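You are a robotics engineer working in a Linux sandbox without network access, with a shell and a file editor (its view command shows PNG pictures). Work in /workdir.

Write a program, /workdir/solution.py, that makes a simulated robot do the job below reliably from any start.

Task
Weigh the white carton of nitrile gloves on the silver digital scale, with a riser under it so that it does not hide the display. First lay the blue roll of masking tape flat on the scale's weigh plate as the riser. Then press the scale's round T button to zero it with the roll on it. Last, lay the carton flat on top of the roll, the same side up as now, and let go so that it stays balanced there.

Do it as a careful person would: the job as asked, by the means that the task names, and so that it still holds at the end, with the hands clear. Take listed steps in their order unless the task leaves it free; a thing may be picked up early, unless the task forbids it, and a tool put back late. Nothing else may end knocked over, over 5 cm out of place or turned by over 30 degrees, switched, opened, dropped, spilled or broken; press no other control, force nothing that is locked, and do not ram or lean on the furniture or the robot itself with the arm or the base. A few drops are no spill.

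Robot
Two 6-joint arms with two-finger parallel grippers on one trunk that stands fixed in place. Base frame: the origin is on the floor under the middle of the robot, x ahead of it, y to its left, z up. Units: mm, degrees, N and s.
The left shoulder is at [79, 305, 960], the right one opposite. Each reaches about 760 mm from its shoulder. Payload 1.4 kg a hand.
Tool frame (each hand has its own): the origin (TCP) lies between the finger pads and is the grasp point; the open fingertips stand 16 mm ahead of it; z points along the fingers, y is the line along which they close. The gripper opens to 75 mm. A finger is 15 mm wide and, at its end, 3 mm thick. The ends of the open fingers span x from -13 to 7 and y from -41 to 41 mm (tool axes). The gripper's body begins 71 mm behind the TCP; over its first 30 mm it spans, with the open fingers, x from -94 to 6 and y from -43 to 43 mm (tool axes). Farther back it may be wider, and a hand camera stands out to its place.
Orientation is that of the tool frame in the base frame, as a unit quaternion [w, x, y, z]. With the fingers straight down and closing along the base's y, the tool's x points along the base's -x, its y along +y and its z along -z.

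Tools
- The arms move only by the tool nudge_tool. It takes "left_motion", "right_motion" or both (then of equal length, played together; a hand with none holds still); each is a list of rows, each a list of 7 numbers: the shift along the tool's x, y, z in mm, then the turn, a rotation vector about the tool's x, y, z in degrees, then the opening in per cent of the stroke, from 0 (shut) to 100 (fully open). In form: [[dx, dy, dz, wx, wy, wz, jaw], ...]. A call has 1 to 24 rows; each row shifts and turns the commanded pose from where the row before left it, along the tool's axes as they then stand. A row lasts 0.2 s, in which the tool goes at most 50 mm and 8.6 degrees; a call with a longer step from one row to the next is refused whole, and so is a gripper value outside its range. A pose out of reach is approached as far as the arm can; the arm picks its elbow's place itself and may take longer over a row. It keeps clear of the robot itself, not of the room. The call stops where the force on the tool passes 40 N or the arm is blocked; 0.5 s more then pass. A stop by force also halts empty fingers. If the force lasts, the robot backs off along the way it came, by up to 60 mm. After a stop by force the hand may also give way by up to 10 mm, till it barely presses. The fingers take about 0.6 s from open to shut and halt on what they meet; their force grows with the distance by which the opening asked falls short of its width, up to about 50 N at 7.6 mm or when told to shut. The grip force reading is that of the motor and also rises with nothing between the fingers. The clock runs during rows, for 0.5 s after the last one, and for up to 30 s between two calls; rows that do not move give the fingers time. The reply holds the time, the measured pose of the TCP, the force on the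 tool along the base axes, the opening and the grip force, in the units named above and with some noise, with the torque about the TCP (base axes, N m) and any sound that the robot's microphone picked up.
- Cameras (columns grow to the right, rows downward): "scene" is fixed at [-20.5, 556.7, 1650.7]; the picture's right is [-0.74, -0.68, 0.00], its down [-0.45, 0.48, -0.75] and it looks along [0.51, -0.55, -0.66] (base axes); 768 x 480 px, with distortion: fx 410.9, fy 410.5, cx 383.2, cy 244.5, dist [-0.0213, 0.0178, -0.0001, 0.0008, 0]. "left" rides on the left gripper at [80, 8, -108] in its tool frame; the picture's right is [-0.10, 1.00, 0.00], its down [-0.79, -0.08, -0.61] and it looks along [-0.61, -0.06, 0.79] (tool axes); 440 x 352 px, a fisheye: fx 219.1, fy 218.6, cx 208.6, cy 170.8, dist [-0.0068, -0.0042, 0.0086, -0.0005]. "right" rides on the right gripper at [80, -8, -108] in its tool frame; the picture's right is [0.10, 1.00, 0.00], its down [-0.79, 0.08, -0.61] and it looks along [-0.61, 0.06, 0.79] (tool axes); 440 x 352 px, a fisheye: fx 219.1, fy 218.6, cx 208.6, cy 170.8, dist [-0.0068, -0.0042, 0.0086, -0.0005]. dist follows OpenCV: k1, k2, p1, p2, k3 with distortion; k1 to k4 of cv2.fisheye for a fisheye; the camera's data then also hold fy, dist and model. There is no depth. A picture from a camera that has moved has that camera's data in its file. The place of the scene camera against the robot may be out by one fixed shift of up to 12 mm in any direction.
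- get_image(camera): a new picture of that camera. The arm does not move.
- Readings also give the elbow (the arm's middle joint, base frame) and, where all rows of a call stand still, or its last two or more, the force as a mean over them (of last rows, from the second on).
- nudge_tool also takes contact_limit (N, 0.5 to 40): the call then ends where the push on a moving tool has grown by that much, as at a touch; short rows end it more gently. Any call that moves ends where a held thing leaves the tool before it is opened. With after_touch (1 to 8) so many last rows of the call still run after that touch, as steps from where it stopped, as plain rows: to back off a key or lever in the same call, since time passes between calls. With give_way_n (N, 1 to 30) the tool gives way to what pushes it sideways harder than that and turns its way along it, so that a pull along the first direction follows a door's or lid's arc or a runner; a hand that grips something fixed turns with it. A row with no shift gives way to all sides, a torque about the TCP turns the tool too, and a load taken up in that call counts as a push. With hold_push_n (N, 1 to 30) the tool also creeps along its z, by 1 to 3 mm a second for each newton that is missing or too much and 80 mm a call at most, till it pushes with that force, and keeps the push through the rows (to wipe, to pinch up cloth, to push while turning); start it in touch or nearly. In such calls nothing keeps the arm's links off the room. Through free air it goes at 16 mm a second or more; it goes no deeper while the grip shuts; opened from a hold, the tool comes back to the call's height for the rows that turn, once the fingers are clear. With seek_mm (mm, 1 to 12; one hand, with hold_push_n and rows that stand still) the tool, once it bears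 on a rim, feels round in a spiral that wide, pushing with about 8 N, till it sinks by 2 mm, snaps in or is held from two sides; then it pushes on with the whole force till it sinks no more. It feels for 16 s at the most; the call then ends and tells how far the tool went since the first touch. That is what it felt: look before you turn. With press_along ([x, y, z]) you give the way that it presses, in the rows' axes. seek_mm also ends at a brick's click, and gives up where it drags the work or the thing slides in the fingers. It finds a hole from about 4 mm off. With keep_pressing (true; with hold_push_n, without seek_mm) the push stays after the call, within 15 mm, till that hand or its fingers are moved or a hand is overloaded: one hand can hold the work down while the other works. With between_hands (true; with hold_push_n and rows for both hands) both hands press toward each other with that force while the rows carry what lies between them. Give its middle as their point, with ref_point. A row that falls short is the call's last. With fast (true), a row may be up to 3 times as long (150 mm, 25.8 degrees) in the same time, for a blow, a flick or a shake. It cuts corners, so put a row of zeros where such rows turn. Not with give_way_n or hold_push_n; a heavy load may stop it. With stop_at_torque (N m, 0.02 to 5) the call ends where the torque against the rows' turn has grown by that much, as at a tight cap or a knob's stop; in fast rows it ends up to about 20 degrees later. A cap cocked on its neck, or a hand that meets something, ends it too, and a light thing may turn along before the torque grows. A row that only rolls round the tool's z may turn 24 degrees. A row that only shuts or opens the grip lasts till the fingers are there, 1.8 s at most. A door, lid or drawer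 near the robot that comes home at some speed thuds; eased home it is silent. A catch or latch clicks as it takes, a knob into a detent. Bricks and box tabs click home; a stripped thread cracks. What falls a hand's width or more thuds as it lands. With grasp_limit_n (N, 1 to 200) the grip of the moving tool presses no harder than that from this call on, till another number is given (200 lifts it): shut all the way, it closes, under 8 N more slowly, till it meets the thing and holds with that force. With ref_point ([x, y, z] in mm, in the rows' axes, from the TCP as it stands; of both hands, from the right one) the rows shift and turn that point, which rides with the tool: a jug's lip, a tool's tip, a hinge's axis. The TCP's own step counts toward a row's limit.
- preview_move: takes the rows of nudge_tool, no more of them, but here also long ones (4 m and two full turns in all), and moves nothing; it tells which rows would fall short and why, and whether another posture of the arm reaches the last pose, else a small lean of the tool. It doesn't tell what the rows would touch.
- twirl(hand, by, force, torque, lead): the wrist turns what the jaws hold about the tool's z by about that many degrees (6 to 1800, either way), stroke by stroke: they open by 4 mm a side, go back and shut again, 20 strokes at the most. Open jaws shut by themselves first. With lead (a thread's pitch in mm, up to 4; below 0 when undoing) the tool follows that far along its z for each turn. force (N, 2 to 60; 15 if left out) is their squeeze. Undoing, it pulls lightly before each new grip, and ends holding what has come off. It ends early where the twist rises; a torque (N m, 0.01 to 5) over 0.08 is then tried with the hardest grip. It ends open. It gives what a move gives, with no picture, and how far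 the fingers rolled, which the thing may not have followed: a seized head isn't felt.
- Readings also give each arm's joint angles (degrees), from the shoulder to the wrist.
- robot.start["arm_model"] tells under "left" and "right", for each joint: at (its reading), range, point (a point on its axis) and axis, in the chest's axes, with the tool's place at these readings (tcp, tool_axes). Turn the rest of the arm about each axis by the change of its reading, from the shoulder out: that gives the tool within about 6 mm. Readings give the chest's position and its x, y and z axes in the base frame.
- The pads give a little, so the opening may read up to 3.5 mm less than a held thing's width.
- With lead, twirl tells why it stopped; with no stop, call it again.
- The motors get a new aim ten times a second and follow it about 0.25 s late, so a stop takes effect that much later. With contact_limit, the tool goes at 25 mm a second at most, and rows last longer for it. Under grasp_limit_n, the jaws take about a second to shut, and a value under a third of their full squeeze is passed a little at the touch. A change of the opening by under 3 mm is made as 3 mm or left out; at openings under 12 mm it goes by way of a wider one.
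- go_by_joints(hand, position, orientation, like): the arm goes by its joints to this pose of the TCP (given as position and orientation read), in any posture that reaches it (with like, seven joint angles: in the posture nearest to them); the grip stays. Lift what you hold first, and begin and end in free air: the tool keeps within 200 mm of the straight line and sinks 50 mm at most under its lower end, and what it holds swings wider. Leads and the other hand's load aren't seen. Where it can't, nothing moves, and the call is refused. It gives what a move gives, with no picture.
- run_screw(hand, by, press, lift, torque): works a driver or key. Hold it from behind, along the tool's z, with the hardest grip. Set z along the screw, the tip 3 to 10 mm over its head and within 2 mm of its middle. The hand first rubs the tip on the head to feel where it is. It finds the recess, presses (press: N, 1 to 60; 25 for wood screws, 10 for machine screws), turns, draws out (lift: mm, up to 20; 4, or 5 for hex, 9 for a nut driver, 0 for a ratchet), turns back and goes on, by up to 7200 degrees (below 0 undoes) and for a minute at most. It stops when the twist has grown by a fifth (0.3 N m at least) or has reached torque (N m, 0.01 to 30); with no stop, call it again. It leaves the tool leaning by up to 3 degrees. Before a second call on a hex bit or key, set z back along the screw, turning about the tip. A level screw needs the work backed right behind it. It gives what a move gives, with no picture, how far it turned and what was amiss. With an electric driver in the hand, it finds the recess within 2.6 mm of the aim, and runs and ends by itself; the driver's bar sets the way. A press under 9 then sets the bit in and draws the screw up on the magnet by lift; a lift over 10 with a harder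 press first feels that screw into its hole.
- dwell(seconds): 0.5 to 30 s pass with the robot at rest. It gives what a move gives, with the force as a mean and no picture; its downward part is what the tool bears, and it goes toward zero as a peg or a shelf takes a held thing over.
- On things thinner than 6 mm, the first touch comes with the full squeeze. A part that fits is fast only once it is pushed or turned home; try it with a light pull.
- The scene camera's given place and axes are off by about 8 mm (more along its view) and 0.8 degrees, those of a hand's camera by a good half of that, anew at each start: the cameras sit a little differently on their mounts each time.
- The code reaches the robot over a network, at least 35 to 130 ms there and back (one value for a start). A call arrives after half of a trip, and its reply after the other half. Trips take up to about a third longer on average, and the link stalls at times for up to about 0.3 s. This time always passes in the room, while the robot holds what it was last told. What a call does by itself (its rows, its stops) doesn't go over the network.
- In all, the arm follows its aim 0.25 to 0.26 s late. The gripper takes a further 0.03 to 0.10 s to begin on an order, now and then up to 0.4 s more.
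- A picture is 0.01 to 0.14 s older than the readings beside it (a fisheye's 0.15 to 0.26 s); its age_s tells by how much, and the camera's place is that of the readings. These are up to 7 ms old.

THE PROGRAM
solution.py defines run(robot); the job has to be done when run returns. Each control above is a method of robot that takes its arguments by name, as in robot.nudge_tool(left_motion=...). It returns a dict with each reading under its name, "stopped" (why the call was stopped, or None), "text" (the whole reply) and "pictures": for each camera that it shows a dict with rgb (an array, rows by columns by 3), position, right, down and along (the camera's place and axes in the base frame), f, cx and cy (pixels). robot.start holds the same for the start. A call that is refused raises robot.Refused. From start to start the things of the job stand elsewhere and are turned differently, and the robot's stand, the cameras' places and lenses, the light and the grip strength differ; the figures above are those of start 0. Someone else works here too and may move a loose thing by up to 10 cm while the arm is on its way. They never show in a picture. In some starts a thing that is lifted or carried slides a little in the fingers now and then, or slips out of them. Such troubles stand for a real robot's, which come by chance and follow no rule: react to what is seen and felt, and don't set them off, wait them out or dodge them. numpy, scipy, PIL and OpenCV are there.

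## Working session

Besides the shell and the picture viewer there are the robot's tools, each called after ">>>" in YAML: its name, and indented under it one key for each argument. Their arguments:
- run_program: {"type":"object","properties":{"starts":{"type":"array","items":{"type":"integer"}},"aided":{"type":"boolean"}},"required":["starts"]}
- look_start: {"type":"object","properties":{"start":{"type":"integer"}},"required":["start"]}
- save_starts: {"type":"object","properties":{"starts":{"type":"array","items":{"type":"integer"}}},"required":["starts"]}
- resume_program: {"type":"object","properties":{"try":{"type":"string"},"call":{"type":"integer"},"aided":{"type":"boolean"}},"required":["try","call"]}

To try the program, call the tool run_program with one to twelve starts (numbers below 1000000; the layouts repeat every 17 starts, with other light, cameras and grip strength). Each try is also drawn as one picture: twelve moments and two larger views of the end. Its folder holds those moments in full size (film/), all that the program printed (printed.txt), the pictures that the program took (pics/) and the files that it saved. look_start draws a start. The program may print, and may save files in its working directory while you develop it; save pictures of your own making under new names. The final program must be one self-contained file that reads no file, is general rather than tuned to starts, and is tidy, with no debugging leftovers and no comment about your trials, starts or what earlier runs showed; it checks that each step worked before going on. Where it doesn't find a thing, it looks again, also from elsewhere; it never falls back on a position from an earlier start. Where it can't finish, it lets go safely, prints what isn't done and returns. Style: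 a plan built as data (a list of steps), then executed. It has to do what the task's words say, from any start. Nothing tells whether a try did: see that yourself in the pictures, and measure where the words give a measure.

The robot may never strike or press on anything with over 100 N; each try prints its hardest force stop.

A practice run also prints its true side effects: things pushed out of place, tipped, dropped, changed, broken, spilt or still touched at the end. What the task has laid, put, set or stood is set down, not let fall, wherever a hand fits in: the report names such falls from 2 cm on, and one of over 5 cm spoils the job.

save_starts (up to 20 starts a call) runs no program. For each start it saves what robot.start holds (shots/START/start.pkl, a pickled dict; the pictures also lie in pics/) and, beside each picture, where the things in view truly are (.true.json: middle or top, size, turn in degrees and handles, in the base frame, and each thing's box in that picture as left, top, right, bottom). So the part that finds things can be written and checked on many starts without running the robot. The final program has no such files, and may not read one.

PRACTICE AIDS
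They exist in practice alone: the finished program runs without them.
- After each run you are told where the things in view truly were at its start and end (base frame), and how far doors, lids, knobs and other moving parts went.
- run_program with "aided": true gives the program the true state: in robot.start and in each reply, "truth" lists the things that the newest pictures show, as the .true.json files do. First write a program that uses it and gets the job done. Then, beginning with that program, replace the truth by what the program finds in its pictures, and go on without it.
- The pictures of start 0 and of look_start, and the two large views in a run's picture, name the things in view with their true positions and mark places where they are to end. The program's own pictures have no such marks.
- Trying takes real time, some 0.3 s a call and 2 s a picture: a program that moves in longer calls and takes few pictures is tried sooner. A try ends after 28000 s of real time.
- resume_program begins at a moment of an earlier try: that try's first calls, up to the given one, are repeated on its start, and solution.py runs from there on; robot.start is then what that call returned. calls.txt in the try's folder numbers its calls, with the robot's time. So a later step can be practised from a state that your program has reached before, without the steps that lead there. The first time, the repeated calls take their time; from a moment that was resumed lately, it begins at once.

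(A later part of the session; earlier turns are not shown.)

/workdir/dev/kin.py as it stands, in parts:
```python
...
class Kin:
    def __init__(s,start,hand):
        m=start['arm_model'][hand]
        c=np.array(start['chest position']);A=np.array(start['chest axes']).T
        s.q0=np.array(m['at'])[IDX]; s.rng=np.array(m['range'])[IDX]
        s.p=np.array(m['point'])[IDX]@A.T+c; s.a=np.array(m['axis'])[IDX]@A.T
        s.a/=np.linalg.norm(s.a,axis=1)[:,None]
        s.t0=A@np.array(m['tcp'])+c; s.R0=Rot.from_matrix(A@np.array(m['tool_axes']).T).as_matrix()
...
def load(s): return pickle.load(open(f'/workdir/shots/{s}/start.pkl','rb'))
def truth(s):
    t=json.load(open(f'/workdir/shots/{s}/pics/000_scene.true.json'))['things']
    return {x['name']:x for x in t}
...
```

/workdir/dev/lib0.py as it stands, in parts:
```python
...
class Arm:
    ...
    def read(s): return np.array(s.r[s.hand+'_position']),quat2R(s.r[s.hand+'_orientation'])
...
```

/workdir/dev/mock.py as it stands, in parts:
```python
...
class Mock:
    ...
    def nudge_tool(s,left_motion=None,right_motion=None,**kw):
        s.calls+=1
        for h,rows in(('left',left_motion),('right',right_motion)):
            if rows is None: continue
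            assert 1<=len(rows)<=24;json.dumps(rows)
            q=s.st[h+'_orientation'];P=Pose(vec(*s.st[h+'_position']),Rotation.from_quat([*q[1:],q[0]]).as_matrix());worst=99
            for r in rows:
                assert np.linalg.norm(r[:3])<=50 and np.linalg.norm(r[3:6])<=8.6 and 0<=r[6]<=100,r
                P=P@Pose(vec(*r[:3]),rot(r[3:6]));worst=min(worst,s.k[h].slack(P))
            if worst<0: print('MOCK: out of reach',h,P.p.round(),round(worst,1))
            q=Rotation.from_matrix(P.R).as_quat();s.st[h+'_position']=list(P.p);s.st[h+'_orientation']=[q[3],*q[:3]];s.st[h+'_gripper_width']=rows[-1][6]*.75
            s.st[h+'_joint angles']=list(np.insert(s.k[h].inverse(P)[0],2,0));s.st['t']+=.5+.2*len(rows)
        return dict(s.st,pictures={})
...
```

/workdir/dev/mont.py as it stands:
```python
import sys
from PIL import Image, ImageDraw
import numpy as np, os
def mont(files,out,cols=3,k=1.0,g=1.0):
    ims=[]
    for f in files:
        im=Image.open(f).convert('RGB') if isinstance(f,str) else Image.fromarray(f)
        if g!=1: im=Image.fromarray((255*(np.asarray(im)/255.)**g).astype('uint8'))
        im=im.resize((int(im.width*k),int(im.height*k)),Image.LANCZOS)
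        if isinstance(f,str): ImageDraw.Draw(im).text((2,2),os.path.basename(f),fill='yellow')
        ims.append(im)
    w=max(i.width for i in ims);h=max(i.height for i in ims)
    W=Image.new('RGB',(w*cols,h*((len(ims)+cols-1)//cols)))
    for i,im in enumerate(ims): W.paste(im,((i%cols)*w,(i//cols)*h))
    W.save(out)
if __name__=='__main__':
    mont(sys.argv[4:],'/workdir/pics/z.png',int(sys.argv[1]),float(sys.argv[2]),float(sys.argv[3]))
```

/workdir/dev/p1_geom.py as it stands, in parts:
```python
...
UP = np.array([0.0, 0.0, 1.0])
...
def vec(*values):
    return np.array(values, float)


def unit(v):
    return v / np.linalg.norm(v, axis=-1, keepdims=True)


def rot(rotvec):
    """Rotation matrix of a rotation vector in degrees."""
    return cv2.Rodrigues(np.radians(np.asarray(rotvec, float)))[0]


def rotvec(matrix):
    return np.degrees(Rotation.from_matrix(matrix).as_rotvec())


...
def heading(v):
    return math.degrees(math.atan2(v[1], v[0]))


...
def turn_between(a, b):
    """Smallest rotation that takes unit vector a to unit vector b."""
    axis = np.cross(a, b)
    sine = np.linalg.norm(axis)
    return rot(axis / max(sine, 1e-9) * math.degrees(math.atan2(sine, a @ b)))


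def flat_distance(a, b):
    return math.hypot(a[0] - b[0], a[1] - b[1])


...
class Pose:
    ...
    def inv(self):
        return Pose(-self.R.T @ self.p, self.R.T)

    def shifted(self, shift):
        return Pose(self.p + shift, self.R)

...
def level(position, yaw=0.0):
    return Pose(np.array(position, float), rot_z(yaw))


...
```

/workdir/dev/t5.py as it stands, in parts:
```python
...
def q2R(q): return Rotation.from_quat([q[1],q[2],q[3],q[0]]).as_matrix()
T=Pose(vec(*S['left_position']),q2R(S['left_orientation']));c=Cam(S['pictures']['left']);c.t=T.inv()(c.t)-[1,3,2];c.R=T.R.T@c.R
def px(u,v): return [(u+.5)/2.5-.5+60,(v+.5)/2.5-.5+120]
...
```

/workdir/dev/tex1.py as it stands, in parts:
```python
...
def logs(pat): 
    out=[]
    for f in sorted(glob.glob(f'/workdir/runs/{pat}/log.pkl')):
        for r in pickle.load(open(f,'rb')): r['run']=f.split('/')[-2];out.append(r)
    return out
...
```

View /workdir/pics/z.png

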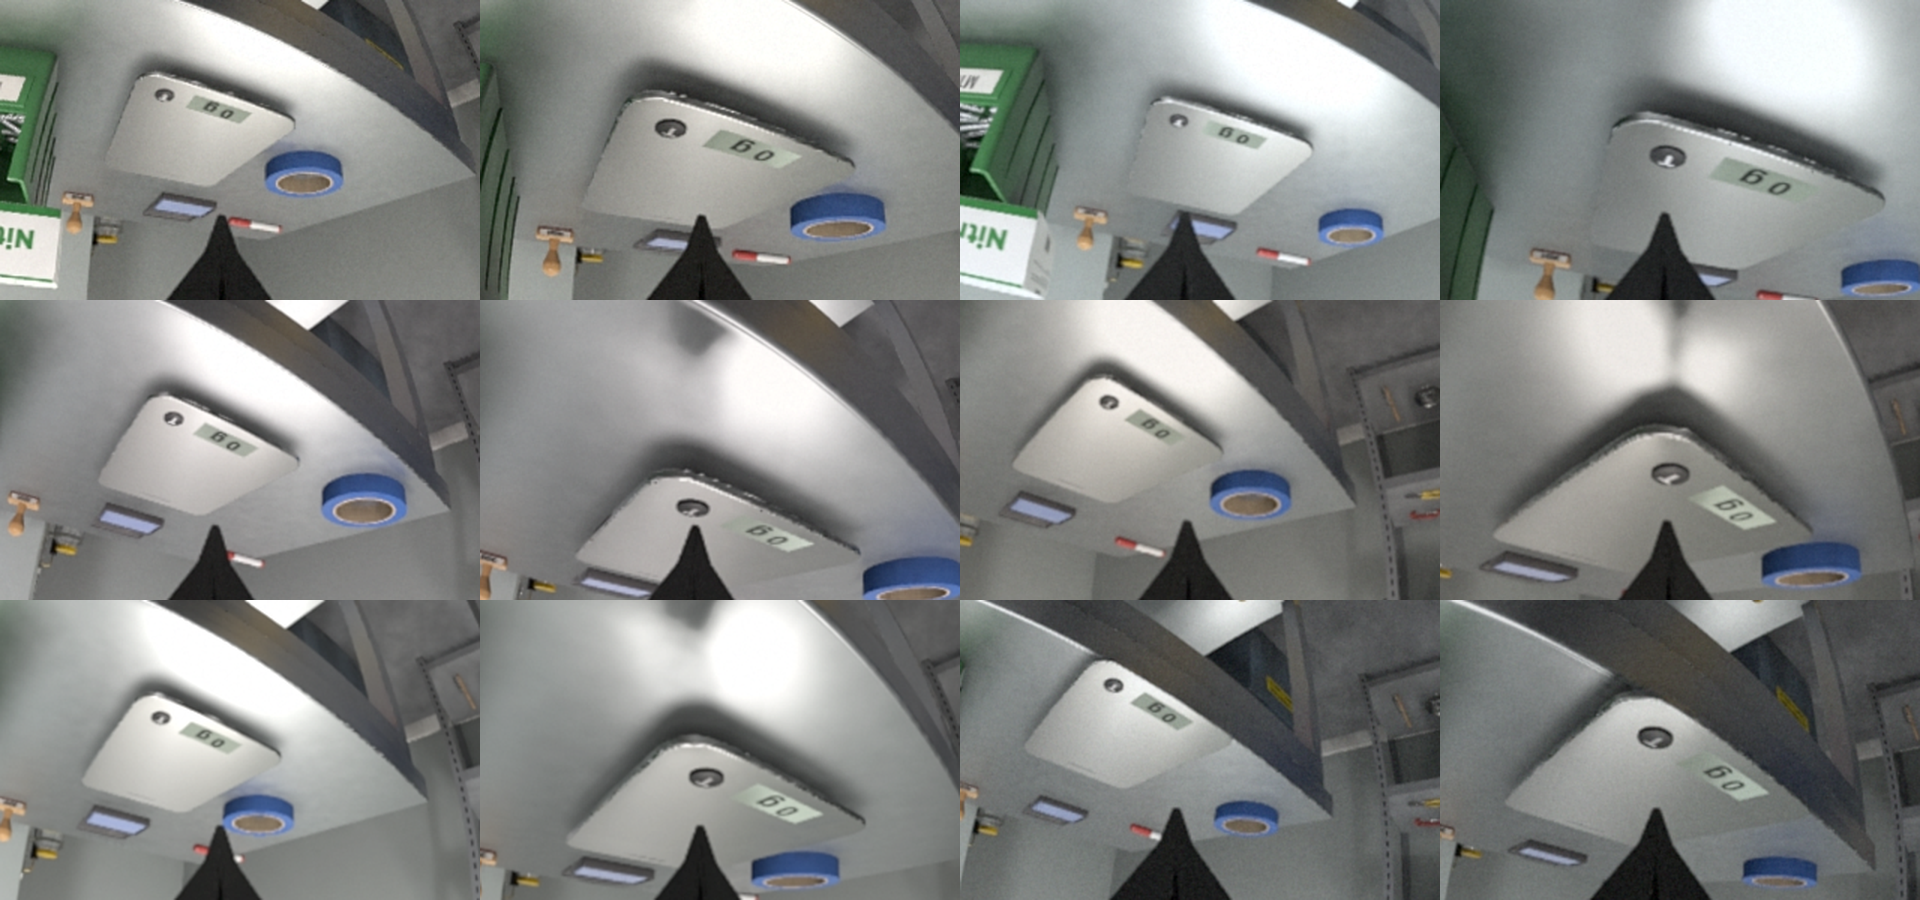

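```bash
cd /workdir/dev; cat > p0_head.py <<'EOF'
"""Weigh the glove carton: roll of tape onto the scale, press T, carton onto the roll.

Units are mm, degrees and N. Poses are in the robot's base frame unless named otherwise.
"""
EOF
cat > p2_view.py <<'EOF'


# ---------------------------------------------------------------- the things and the gripper

BENCH = 940.0

# The roll's frame lies in the middle of its lower face.
ROLL_RADIUS, ROLL_BLUE_FROM, ROLL_WALL, ROLL_HEIGHT = 56.0, 41.0, 47.0, 25.0

# The scale's frame lies in the middle of its weigh plate, with x away from the display.
PLATE = BENCH + 18
SCALE_MIDDLE, SCALE_HALF, SCALE_CORNER = vec(-18, 0, 0), vec(110, 85), 18.0
DISPLAY, DISPLAY_HALF = vec(-104, 0, 0), vec(12.5, 29)
BUTTON, BUTTON_RADIUS = vec(-104, -55, 2), 9.0

# The carton's frame lies in its middle, with x away from the printed side that faces the robot.
CARTON_HALF = vec(61, 107.5, 33)
BIN_HALF = vec(117.5, 75, 62.5)
CARTON_ON_BIN = BENCH + 2 * BIN_HALF[2] + CARTON_HALF[2]

# A finger in the tool frame, y counted outward from its pad.
FINGER_BACK = np.array([[7, 3, 16], [7, 6.3, -6], [7, 16, -32], [7, 24.5, -52], [7, 24.5, -65]])
FINGER_PAD = np.array([[-4, 0, 15], [-22, 0, -9], [-35, 0, -30], [-44, 0, -46], [-52, 0, -60]], float)
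STROKE = 75.0


def polyline(corners, spacing):
    corners = np.asarray(corners, float)
    run = np.r_[0, np.cumsum(np.linalg.norm(np.diff(corners, axis=0), axis=1))]
    at = np.linspace(0, run[-1], max(2, round(run[-1] / spacing) + 1))
    return np.column_stack([np.interp(at, run, axis) for axis in corners.T])


def arc(centre, radius, first=0.0, last=355.0, count=60):
    angles = np.radians(np.linspace(first, last, count))
    return centre + radius * np.column_stack([np.cos(angles), np.sin(angles), 0 * angles])


def finger(points, side, opening):
    return (points + [0, opening / 2, 0]) * [1, side, 1]


# ---------------------------------------------------------------- pictures

def camera_pose(picture):
    axes = np.array([picture["right"], picture["down"], picture["along"]], float).T
    return Pose(vec(*picture["position"]), rot(rotvec(axes)))


class View:
    """A picture, the place it was taken from, and which of its pixels show the room."""

    def __init__(self, picture, pose, doubt=(25.0, 1.0)):
        self.pose, self.doubt = pose, doubt
        self.focal, self.centre = vec(picture["f"], picture["fy"]), vec(picture["cx"], picture["cy"])
        self.dist, self.fisheye = picture["dist"], picture["model"] == "fisheye"
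        red, green, blue = cv2.split(np.asarray(picture["rgb"], np.float32))
        self.red = red
        self.light = np.log((red + green + blue) / 3 + 12)
        self.blue = (blue - red) / (blue + red + 30)
        self.green = (2 * green - red - blue) / (2 * green + red + blue + 60)
        self.clear = np.zeros_like(red)
        self.clear[1:-1, 1:-1] = 1
        if self.fisheye:
            rows, columns = np.indices(red.shape)
            self.clear[np.hypot(columns - self.centre[0], rows - self.centre[1]) > 225] = 0

    def project(self, points):
        x, y, z = np.moveaxis(self.pose.inv()(points), -1, 0)
        off = np.hypot(x, y) + 1e-9
        angle = np.minimum(np.arctan2(off, z), 1.4 if self.fisheye else 1.1)
        if self.fisheye:
            radius = angle * np.polyval([*self.dist[::-1], 1], angle ** 2)
            return np.stack([x, y], -1) * (radius / off)[..., None] * self.focal + self.centre
        k1, k2, p1, p2, k3 = self.dist
        x, y, square = x * np.tan(angle) / off, y * np.tan(angle) / off, np.tan(angle) ** 2
        gain = np.polyval([k3, k2, k1, 1], square) + 2 * (p1 * y + p2 * x)
        return np.stack([x * gain + p2 * square, y * gain + p1 * square], -1) * self.focal + self.centre

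    def hide(self, points, margin=5):
        """Leave out what lies behind the convex body with these corners."""
        hull = cv2.convexHull(np.round(self.project(points)).astype(np.int32))
        cv2.fillConvexPoly(self.clear, hull, 0)
        cv2.polylines(self.clear, [hull], True, 0, 2 * margin)

    def sample(self, image, points):
        """The image's values at points in space, and whether the points are in sight."""
        pixels = self.project(points)
        return pick(image, pixels), pick(self.clear, pixels) > 0.99

    def rectify(self, image, frame, half, cell):
        """A square-on picture of the frame's xy plane, x along its columns and y along its rows."""
        xs, ys = ((np.arange(-2 * n, 2 * n + 2) - 0.5) * cell / 2 for n in np.round(vec(*half) / cell))
        x, y = np.meshgrid(xs, ys)
        values, seen = self.sample(image, frame(np.stack([x, y, 0 * x], -1)))
        values, seen = (cv2.resize(np.float32(a), None, fx=0.5, fy=0.5, interpolation=cv2.INTER_AREA)
                        for a in (values, seen))
        return values, np.float32(seen > 0.99)

    def span(self, point, size):
        """How many pixels a thing of this size covers at that point."""
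        return size * self.focal[0] / np.linalg.norm(point - self.pose.p)

    def height_doubt(self, point):
        return math.hypot(self.doubt[0], math.radians(self.doubt[1]) * flat_distance(point, self.pose.p))


def pick(image, pixels):
    grid = np.float32(pixels).reshape(-1, pixels.shape[-2], 2)
    return cv2.remap(image, grid, None, cv2.INTER_LINEAR).reshape(pixels.shape[:-1])


def blur(image, sigma, weight=None):
    if weight is None:
        return cv2.GaussianBlur(image, (0, 0), sigma)
    return blur(image * weight, sigma) / (blur(weight, sigma) + 1e-6)


def peaks(score, frame, cell, count, apart):
    """The places of the highest local maxima of a rectified picture, with their scores."""
    tops = np.argwhere((score == ndimage.maximum_filter(score, 2 * round(apart / cell) + 1)) & (score > 0))
    tops = sorted(tops, key=lambda top: -score[tuple(top)])[:count]
    middle = (np.array(score.shape) - 1) / 2
    return [(frame([*((top - middle) * cell)[::-1], 0]), float(score[tuple(top)])) for top in tops]


@dataclass
class Sighting:
    pose: Pose
    covariance: np.ndarray
    quality: float


@dataclass
class Edge:
    """A line on a thing; the image is higher on its left by about `step` (either side if not `signed`)."""
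    image: np.ndarray
    points: np.ndarray
    step: float
    signed: bool = True


def twisted(pose, twist):
    return Pose(pose.p + twist[:3], rot(twist[3:]) @ pose.R)


def jacobian(function, at, step=0.2):
    here = function(at)
    return here, np.column_stack([(function(at + step * e) - here) / step for e in np.eye(len(at))])


def trace(view, pose, edge, reach):
    """Search across a projected edge: normals, the places found, and their weights."""
    pixels = view.project(pose(edge.points))
    along = unit(np.gradient(pixels, axis=0) + 1e-9)
    normals = np.column_stack([along[:, 1], -along[:, 0]])
    offsets = np.arange(-reach - 1, reach + 1.01, 0.25)
    across = pixels[:, None] + offsets[:, None] * normals[:, None]
    profile = ndimage.gaussian_filter(pick(edge.image, across), (0.7, 1.5), mode="nearest")
    rise = profile[:, 8:] - profile[:, :-8]
    rise = rise if edge.signed else np.abs(rise)
    offsets = offsets[4:-4]
    best = np.argmax(rise * np.exp(-0.5 * (offsets / (1.2 * reach)) ** 2), axis=1)
    around = np.abs(offsets - offsets[best, None]) <= 1
    strength = np.max(rise * around, axis=1)
    crest = around * np.maximum(rise - 0.7 * strength[:, None], 0) + 1e-9 * around
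    found = pixels + normals * (crest @ offsets / crest.sum(axis=1))[:, None]
    seen = (pick(view.clear, found[:, None] + normals[:, None] * [[-2], [0], [2]]) > 0.99).all(axis=1)
    return normals, found, np.clip(strength / edge.step, 0, 1) ** 2 * seen, seen


def fit_edges(view, guess, doubt, edges_at, reaches):
    """Move a thing's pose, within `doubt` (three shifts, three turns), till its edges meet the picture's."""
    twist, prior = np.zeros(6), np.diag(1 / np.square(doubt))
    for reach in reaches:
        pose = twisted(guess, twist)
        edges = edges_at(view, pose)
        points = np.vstack([edge.points for edge in edges])
        normals, found, weights, seen = map(np.concatenate, zip(*(trace(view, pose, e, reach) for e in edges)))
        for _ in range(4):
            miss, slope = jacobian(
                lambda t: np.sum((view.project(twisted(guess, t)(points)) - found) * normals, axis=1), twist)
            trust = weights / (1 + (miss / (0.35 * reach)) ** 2)
            weighted = slope.T * trust / (0.5 * reach) ** 2
            information = weighted @ slope + prior
            twist = twist - np.linalg.solve(information, weighted @ miss + prior @ twist)
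    quality = np.sum(weights * (np.abs(miss) < 1)) / max(seen.sum(), 0.45 * len(seen))
    return Sighting(twisted(guess, twist), np.linalg.inv(information), float(quality))


def level_doubt(view, point, turn):
    shift = 2 * view.height_doubt(point) + 30
    return vec(shift, shift, view.height_doubt(point), view.doubt[1], view.doubt[1], turn)


def narrowing(first, last=2.0):
    return [*np.geomspace(max(first, last), last, 4), last]
EOF
cat > p3_roll.py <<'EOF'


# ---------------------------------------------------------------- finding the roll

def roll_edges(view, pose):
    eye = pose.inv()(view.pose.p)
    near = math.degrees(math.acos(min(1.0, ROLL_RADIUS / math.hypot(eye[0], eye[1]))))
    facing, top = heading(eye), ROLL_HEIGHT * UP
    lines = [arc(top, ROLL_BLUE_FROM)[::-1], arc(top, ROLL_RADIUS, facing + near + 5, facing - near + 355, 40)]
    if near > 30:
        lines.append(arc(0 * UP, ROLL_RADIUS, facing - near + 5, facing + near - 5, 30))
    return [Edge(view.blue, line, 0.09) for line in lines]


def fit_roll(view, guess, doubt):
    reach = view.span(guess.p, 14)
    return fit_edges(view, guess, doubt, roll_edges, narrowing(reach))


def find_roll(view, centre, half):
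    """The roll lying flat within `half` of the centre, or None."""
    cell, top = 4.0, ROLL_HEIGHT * UP
    frame = level(centre + top)
    blue, seen = view.rectify(view.blue, frame, vec(*half) + ROLL_RADIUS, cell)
    radius = cell * np.hypot(*np.mgrid[-20:21, -20:21])

    def mean(inner, outer):
        band = np.float32((radius >= inner) & (radius <= outer))
        total, count = (cv2.filter2D(a, -1, band, borderType=cv2.BORDER_CONSTANT) for a in (blue * seen, seen))
        return total / np.maximum(count, 0.4 * band.sum())

    score = mean(ROLL_BLUE_FROM, ROLL_RADIUS) - 0.7 * mean(0, 32) - 0.3 * mean(66, 80)
    found = [fit_roll(view, level(place - top), level_doubt(view, place, 0.1))
             for place, value in peaks(score, frame, cell, 3, 30) if value > 0.05]
    return max((s for s in found if s.quality > 0.6), key=lambda s: s.quality, default=None)
EOF
cat > vt.py <<'EOF'
"""vision test helpers"""
import pickle,glob,sys,time
src=''.join(open(f).read() for f in sorted(glob.glob('/workdir/dev/p[1-5]_*.py')))
exec(compile(src,'parts','exec'))
from mont import mont
from kin import load,truth
def logs(pat):
    out=[]
    for f in sorted(glob.glob(f'/workdir/runs/{pat}/log.pkl')):
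        for r in pickle.load(open(f,'rb')): r['run']=f.split('/')[-2];out.append(r)
    return out
def hand_of(r):
    h=r['cam'];st=r['state'];o=st[h+'_orientation'];return Pose(vec(*st[h+'_position']),Rotation.from_quat([*o[1:],o[0]]).as_matrix())
def view_of(r,mask=True):
    pic=r['pictures'][r['cam']]
    if r['cam']=='scene': return View(pic,camera_pose(pic),(18,1))
    v=View(pic,camera_pose(pic),(12,3.5));H=hand_of(r);w=r['state'][r['cam']+'_gripper_width']
    if mask:
        for side in(-1,1): v.hide(H(finger(np.vstack([FINGER_BACK,FINGER_PAD,[[7,0,16],[7,0,-65]]]),side,w)),7)
        v.clear[245:]=0
    return v
def tr(r): return {t['name']:t for t in r['truth']}
def scenes():
    return [dict(cam='scene',run=str(s),tag='start',pictures=load(s)['pictures'],truth=list(truth(s).values())) for s in range(57)]
def overlay(r,v,lines,k=2):
    im=cv2.resize(r['pictures'][r['cam']]['rgb'],None,fx=k,fy=k,interpolation=cv2.INTER_CUBIC)
    for L in lines:
        for u in (v.project(L)+.5)*k-.5: cv2.circle(im,tuple(int(x) for x in np.round(np.clip(u,-999,9999))),1,(255,0,0),-1)
    cv2.putText(im,r['run']+' '+r['tag'],(5,20),0,.6,(255,255,0),2)
    return im
EOF
cat > v1.py <<'EOF'
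from vt import *
E=[]
t0=time.time()
for r in scenes():
    v=view_of(r);s=find_roll(v,vec(600,0,BENCH),(300,550));T=tr(r)
    if s is None: print(r['run'],'none');continue
    e=s.pose.p-vec(*T['masking tape']['centre'])+[0,0,12];E.append([*e,s.quality])
E=np.array(E);print(E.mean(0).round(2),E.std(0).round(2),E.min(0).round(2),E.max(0).round(2),time.time()-t0)
for r in logs('00[34]*'):
    if r['cam']=='scene':continue
    v=view_of(r);s=find_roll(v,vec(600,0,BENCH),(300,550));T=tr(r)
    if 'masking tape' not in T or s is None: print(r['run'],r['tag'],r['cam'],'-----' if s is None else 'FALSE?', 'masking tape' in T);continue
    print(r['run'],r['tag'],r['cam'],(s.pose.p-vec(*T['masking tape']['centre'])+[0,0,12]).round(1),rotvec(s.pose.R)[:2].round(1),'q %.2f'%s.quality,np.sqrt(np.diag(s.covariance))[:5].round(1))
EOF
timeout 300 python3 v1.py
```

```text
20 none
[ 2.7   8.02 -5.12  0.97] [13.38 12.27 10.43  0.08] [-29.32 -19.56 -28.35   0.69] [41.12 33.63 15.8   1.  ] 12.89258360862732
003_start2 ready left [21.9  8.6 -5.9] [ 4.3 -4.8] q 0.97 [3.6 2.1 2.2 0.8 0.7]
003_start2 ready right [-21.1  22.6 -42. ] [-0.4  1. ] q 0.91 [3.7 5.4 2.7 0.7 0.7]
003_start2 ring left [16.4 -4.4  7.7] [ 2.7 -6.1] q 0.90 [0.6 0.6 0.5 0.4 0.4]
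003_start2 ring left [12.2 -9.8  7. ] [ 3.7 -7.1] q 0.95 [0.4 0.4 0.2 0.2 0.3]
003_start2 scale left ----- True
003_start2 scale left [ 20.5 -20.3  29.2] [ 2.4 -8.7] q 0.99 [0.7 0.4 0.4 0.4 0.3]
003_start2 button right [  0.3   4.9 -29.1] [-2.2 -0.2] q 1.00 [2.5 2.5 1.6 0.6 0.6]
003_start2 button right [  0.7   2.7 -23.3] [-2.3  0. ] q 0.91 [1.6 2.1 0.8 0.4 0.4]
003_start2 carton right ----- True
003_start2 carton right ----- True
003_start2 carton right ----- True
003_start2 carton right ----- True
004_start14 ready left [ 36.5  -5.8 -14.3] [-0.4 -0.8] q 0.92 [16.8  9.8  8.2  2.   1.9]
004_start14 ready right [41.9 17.8 24.5] [ 4.3 -4.2] q 0.81 [7.  6.  2.4 0.9 0.9]
004_start14 ring left [11.6 -6.6  3.4] [ 0.4 -3.2] q 1.00 [1.2 0.9 0.6 0.4 0.4]
004_start14 ring left [11.7 -7.  13.6] [ 0. -4.] q 0.95 [1.  0.8 0.4 0.4 0.3]
004_start14 scale left [-0.1 -3.7 -1.4] [ 0.2 -1.7] q 1.00 [1.7 0.4 0.7 0.4 0.4]
004_start14 scale left [ 6.1 -0.4  1.9] [-0.1 -2.3] q 1.00 [1.6 0.4 0.5 0.3 0.3]
004_start14 button right [25.5 21.7 23.8] [ 4.7 -3. ] q 0.87 [3.8 3.5 1.5 0.7 0.7]
004_start14 button right [21.4 15.3 23.5] [ 3.7 -2. ] q 0.82 [2.8 3.5 0.6 0.5 0.5]
004_start14 carton right [12.3 31.2  8.9] [-0.2 -2.1] q 0.70 [ 5.1 10.2  2.4  0.9  0.9]
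004_start14 carton right [11.  25.2 18.2] [ 0.8 -1.9] q 0.76 [3.9 9.2 2.1 0.9 0.8]
004_start16 ready left [26.9 -9.9 17.5] [-0.4 -4.8] q 1.00 [3.2 0.9 1.6 0.9 0.6]
004_start16 ready right [28.9 21.5 28.8] [ 3.6 -4.4] q 0.81 [4.8 7.5 2.2 0.8 0.8]
004_start16 ring left [18.5 -9.4 11.6] [-1.1 -4.1] q 1.00 [0.7 0.5 0.4 0.3 0.3]
004_start16 ring left [14.3 -7.8  9.5] [-1.4 -4.2] q 1.00 [0.4 0.3 0.2 0.2 0.2]
004_start16 scale left [19.  -9.1  4.8] [-1.8 -2.6] q 1.00 [1.4 0.6 0.9 0.5 0.4]
004_start16 scale left [19.9 -5.7  0.8] [-1.6 -2.8] q 1.00 [1.3 0.6 0.7 0.4 0.4]
004_start16 button right [12.2 22.5 34.9] [ 4.6 -2.3] q 1.00 [1.6 2.5 1.1 0.5 0.5]
004_start16 button right [30.6 35.9 33.8] [ 4.8 -2.8] q 0.74 [1.9 3.9 0.6 0.5 0.4]
004_start16 carton right ----- True
004_start16 carton right ----- True
004_start3 ready left [ 14.8 -11.2   9. ] [-0.7 -4.1] q 0.89 [2.  0.4 1.3 0.7 0.6]
004_start3 ready right [ 38.9  65.8 -34.5] [ 0.5 -4.7] q 0.86 [14.8 26.7  9.5  1.8  1.9]
004_start3 ring left [ 4.  -5.2  8.4] [-1.1 -3. ] q 0.89 [0.7 0.4 0.5 0.4 0.4]
004_start3 ring left [ 2.7 -6.4  7.7] [-1.2 -3.2] q 0.90 [0.4 0.3 0.2 0.2 0.2]
004_start3 scale left [12.7 -8.4 -8.7] [-0.4 -0.9] q 0.99 [2.5 1.5 2.1 0.7 1. ]
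004_start3 scale left ----- True
004_start3 button right [12.8 23.8 20.7] [ 2.9 -4. ] q 0.98 [1.9 2.9 1.3 0.6 0.6]
004_start3 button right [ 3.5 16.  17.3] [ 2.1 -3.3] q 0.78 [1.  2.6 0.5 0.5 0.4]
004_start3 carton right ----- True
004_start3 carton right ----- True
004_start4 ready left [ 4.7 -2.8  5.4] [ 1.3 -2.5] q 1.00 [3.2 1.1 1.6 0.8 0.7]
004_start4 ready right [ 37.1  12.3 -23. ] [-0.1 -4.1] q 0.79 [5.6 7.3 2.9 0.8 0.9]
004_start4 ring left [3.1 1.1 7.5] [ 1.1 -2.9] q 1.00 [0.6 0.5 0.4 0.3 0.3]
004_start4 ring left [22.  30.5  3.6] [ 1.  -2.5] q 1.00 [0.3 0.3 0.2 0.2 0.2]
004_start4 scale left [ 4.1  1.3 10.7] [ 0.4 -2. ] q 0.95 [0.8 0.3 0.5 0.3 0.3]
004_start4 scale left [ 6.9  1.8 11. ] [ 0.5 -2.4] q 0.93 [1.4 0.4 0.6 0.3 0.3]
004_start4 button right [38.5 27.1 18.3] [ 2.1 -3.2] q 0.94 [5.2 5.5 2.8 1.  1.1]
004_start4 button right [37.9 44.3  9.5] [ 2.2 -3.3] q 0.79 [2.9 3.9 0.8 0.6 0.6]
004_start4 carton right [24.3 28.7 13.6] [-0.7 -3.5] q 0.74 [4.2 8.8 2.1 0.9 0.8]
004_start4 carton right [-34.7  22.    4.1] [-8.4  1.4] q 0.66 [ 9.7 23.5  6.3  1.2  2. ]
004_start6 ready left [-16.3  21.5 -46.5] [-3.7  3.3] q 1.00 [3.  0.6 1.9 0.6 0.6]
004_start6 ready right ----- True
004_start6 ring left [  3.1 -13.3 -19.3] [-5.6  3.9] q 1.00 [0.7 0.4 0.5 0.4 0.3]
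004_start6 ring left [  7.8 -17.6 -14.6] [-5.3  4.3] q 1.00 [0.4 0.3 0.3 0.2 0.2]
004_start6 scale left [-30.5   3.1 -35.4] [-2.5  3. ] q 0.85 [4.  3.4 3.5 1.  1.5]
004_start6 scale left ----- True
004_start6 button right [12.9 19.   3.2] [ 4.2 -0.5] q 0.85 [3.5 4.6 1.8 0.7 0.7]
004_start6 button right [13.3 12.8  7.2] [3.1 0.2] q 0.75 [2.7 4.9 0.9 0.7 0.6]
004_start6 carton right ----- True
004_start6 carton right ----- True
004_start8 ready left [13.  -0.1 -1.3] [-0.7 -1.6] q 1.00 [2.9 1.1 1.5 0.7 0.7]
004_start8 ready right [16.6 24.1 -9.4] [-1.5 -7.2] q 0.75 [4.9 7.5 2.8 0.9 0.9]
004_start8 ring left [ 6.7 -7.1  4.7] [-1.2 -1. ] q 1.00 [0.6 0.5 0.4 0.3 0.3]
004_start8 ring left [ 3.2 -6.2  2.8] [-1.1 -0.2] q 1.00 [0.3 0.3 0.2 0.2 0.2]
004_start8 scale left [-3.3 -2.1 -0.5] [-0.8 -0.1] q 0.97 [1.7 0.6 0.9 0.4 0.4]
004_start8 scale left [ 2.7  0.1 -1.2] [-0.9 -0.6] q 0.96 [2.2 0.8 1.  0.4 0.4]
004_start8 button right [36.1 84.7 36.9] [ 3.8 -3.3] q 0.86 [11.2 14.2  4.8  1.4  1.4]
004_start8 button right ----- True
004_start8 carton right [ 49.4 144.1  -7.8] [-7.1  1.8] q 0.64 [ 8.1 17.   4.1  1.   0.8]
004_start8 carton right ----- True
```

```bash
cd /workdir/dev; cat > v2.py <<'EOF'
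from vt import *
ims=[]
for r in [x for x in logs('00[34]*') if x['tag']=='ring'][1::2][:5]:
    v=view_of(r);s=find_roll(v,vec(600,0,BENCH),(300,550))
    ims.append(overlay(r,v,[s.pose(e.points) for e in roll_edges(v,s.pose)],3)[0:520,150:900])
r=scenes()[20];ims.append(r['pictures']['scene']['rgb'])
mont(ims,'../pics/z.png',3,.85)
EOF
timeout 300 python3 v2.py
```

```text
(no output)
```

View /workdir/pics/z.png

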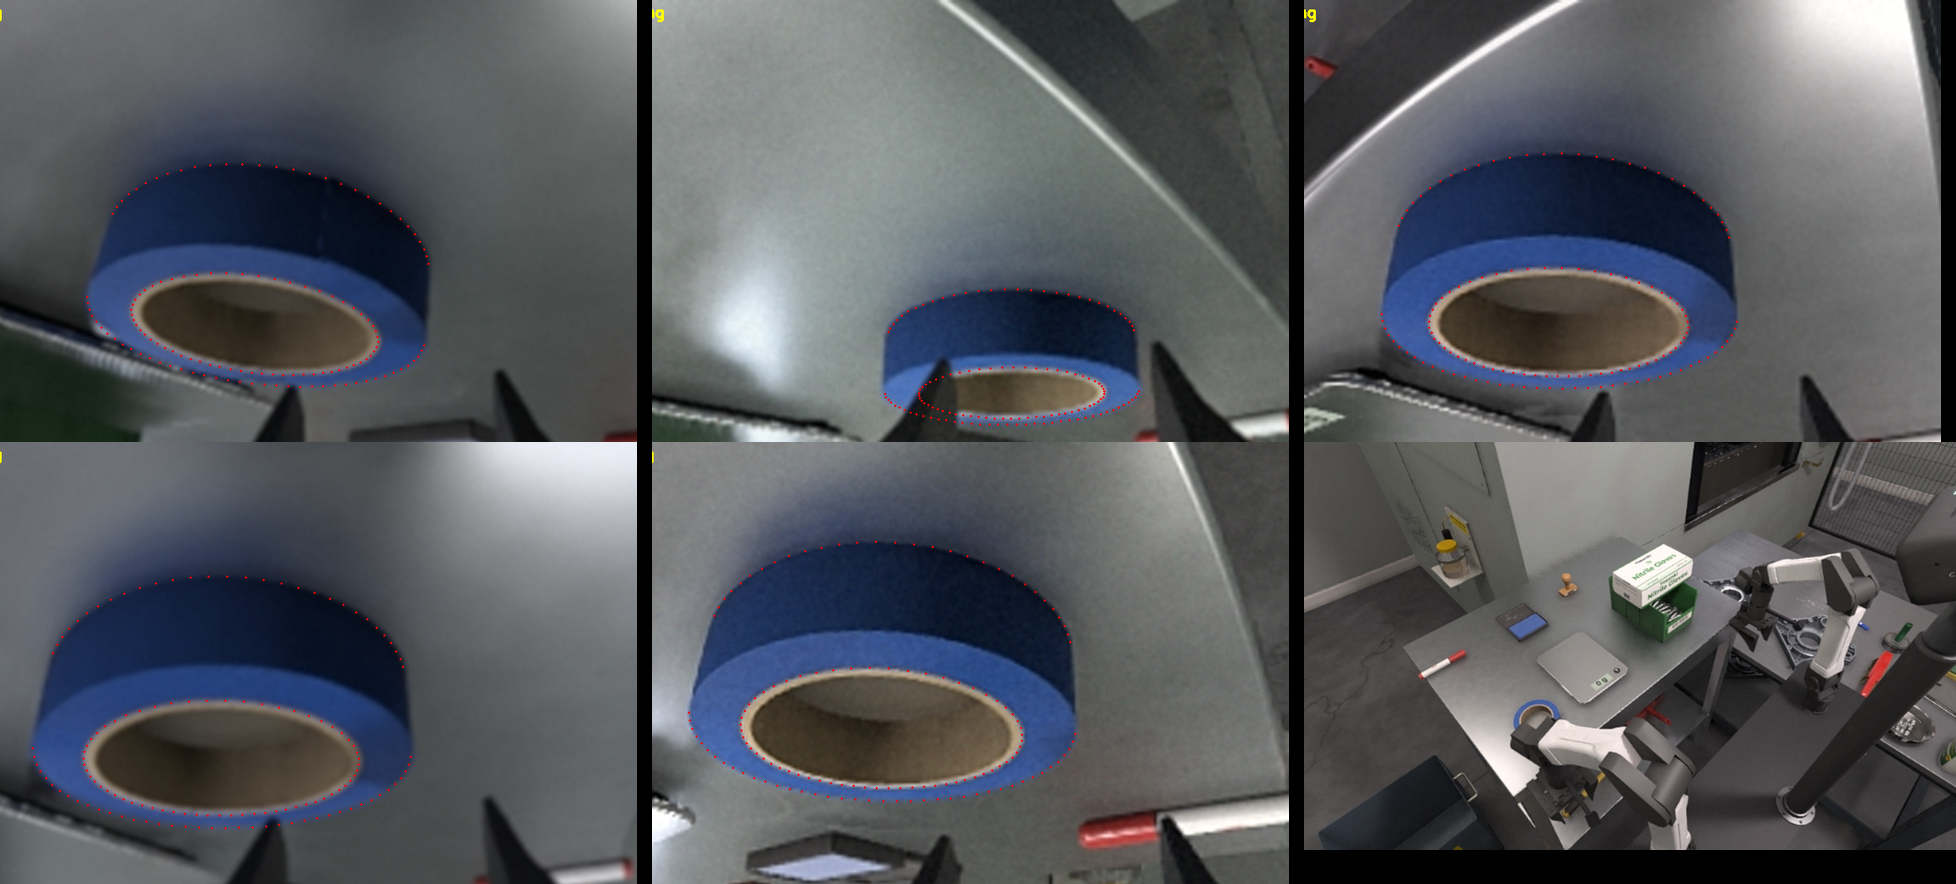

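```bash
cd /workdir/dev; cat > p4_scale.py <<'EOF'


# ---------------------------------------------------------------- finding and reading the scale

def oblong(middle, half, spacing, corner=0.0):
    """The four sides of a rectangle without their corners, anticlockwise from the near one."""
    corners = np.array([[-1, 1, 0], [-1, -1, 0], [1, -1, 0], [1, 1, 0], [-1, 1, 0]]) * [*half, 0] + middle
    return [polyline([a + corner * unit(b - a), b - corner * unit(b - a)], spacing)
            for a, b in zip(corners, corners[1:])]


SCALE_SIDES = oblong(SCALE_MIDDLE, SCALE_HALF[::-1], 7, SCALE_CORNER)


def scale_edges(view, pose):
    edges = [Edge(view.light, side, 0.12, signed=index == 0) for index, side in enumerate(SCALE_SIDES)]
    edges += [Edge(view.green, side, 0.012) for side in oblong(DISPLAY, DISPLAY_HALF, 3, 2)]
    return edges + [Edge(view.light, arc(BUTTON, BUTTON_RADIUS, 0, 345, 24)[::-1], 0.2)]
EOF
cat > v3.py <<'EOF'
from vt import *
ims=[]
for r in [x for x in logs('00[34]*') if x['tag']=='button'][::2]+scenes()[:9]:
    v=view_of(r);T=tr(r);pan=vec(*T['digital scale pan']['top'])
    if r['cam']!='scene':
        s=find_roll(v,vec(600,0,BENCH),(300,550));ring=level(vec(*T['masking tape']['centre'])-[0,0,12])
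        sp=Pose(s.pose.p,turn_between(UP,s.pose.R[:,2]))
        P=sp@ring.inv()@level(pan)
    else: P=level(pan)
    P=P.shifted(vec(-30,0,0))
    a=[v.rectify(im,P,(150,150),1.5)[0] for im in(v.light,v.green)]
    a[0]=(a[0]-np.median(a[0]))*200+150;a[1]=(a[1]-np.median(a[1]))*2500+100
    ims.append(cv2.cvtColor(np.clip(np.hstack(a),0,255).astype('uint8'),cv2.COLOR_GRAY2RGB))
mont(ims,'../pics/z.png',4,1.2)
EOF
timeout 300 python3 v3.py
```

```text
(no output)
```

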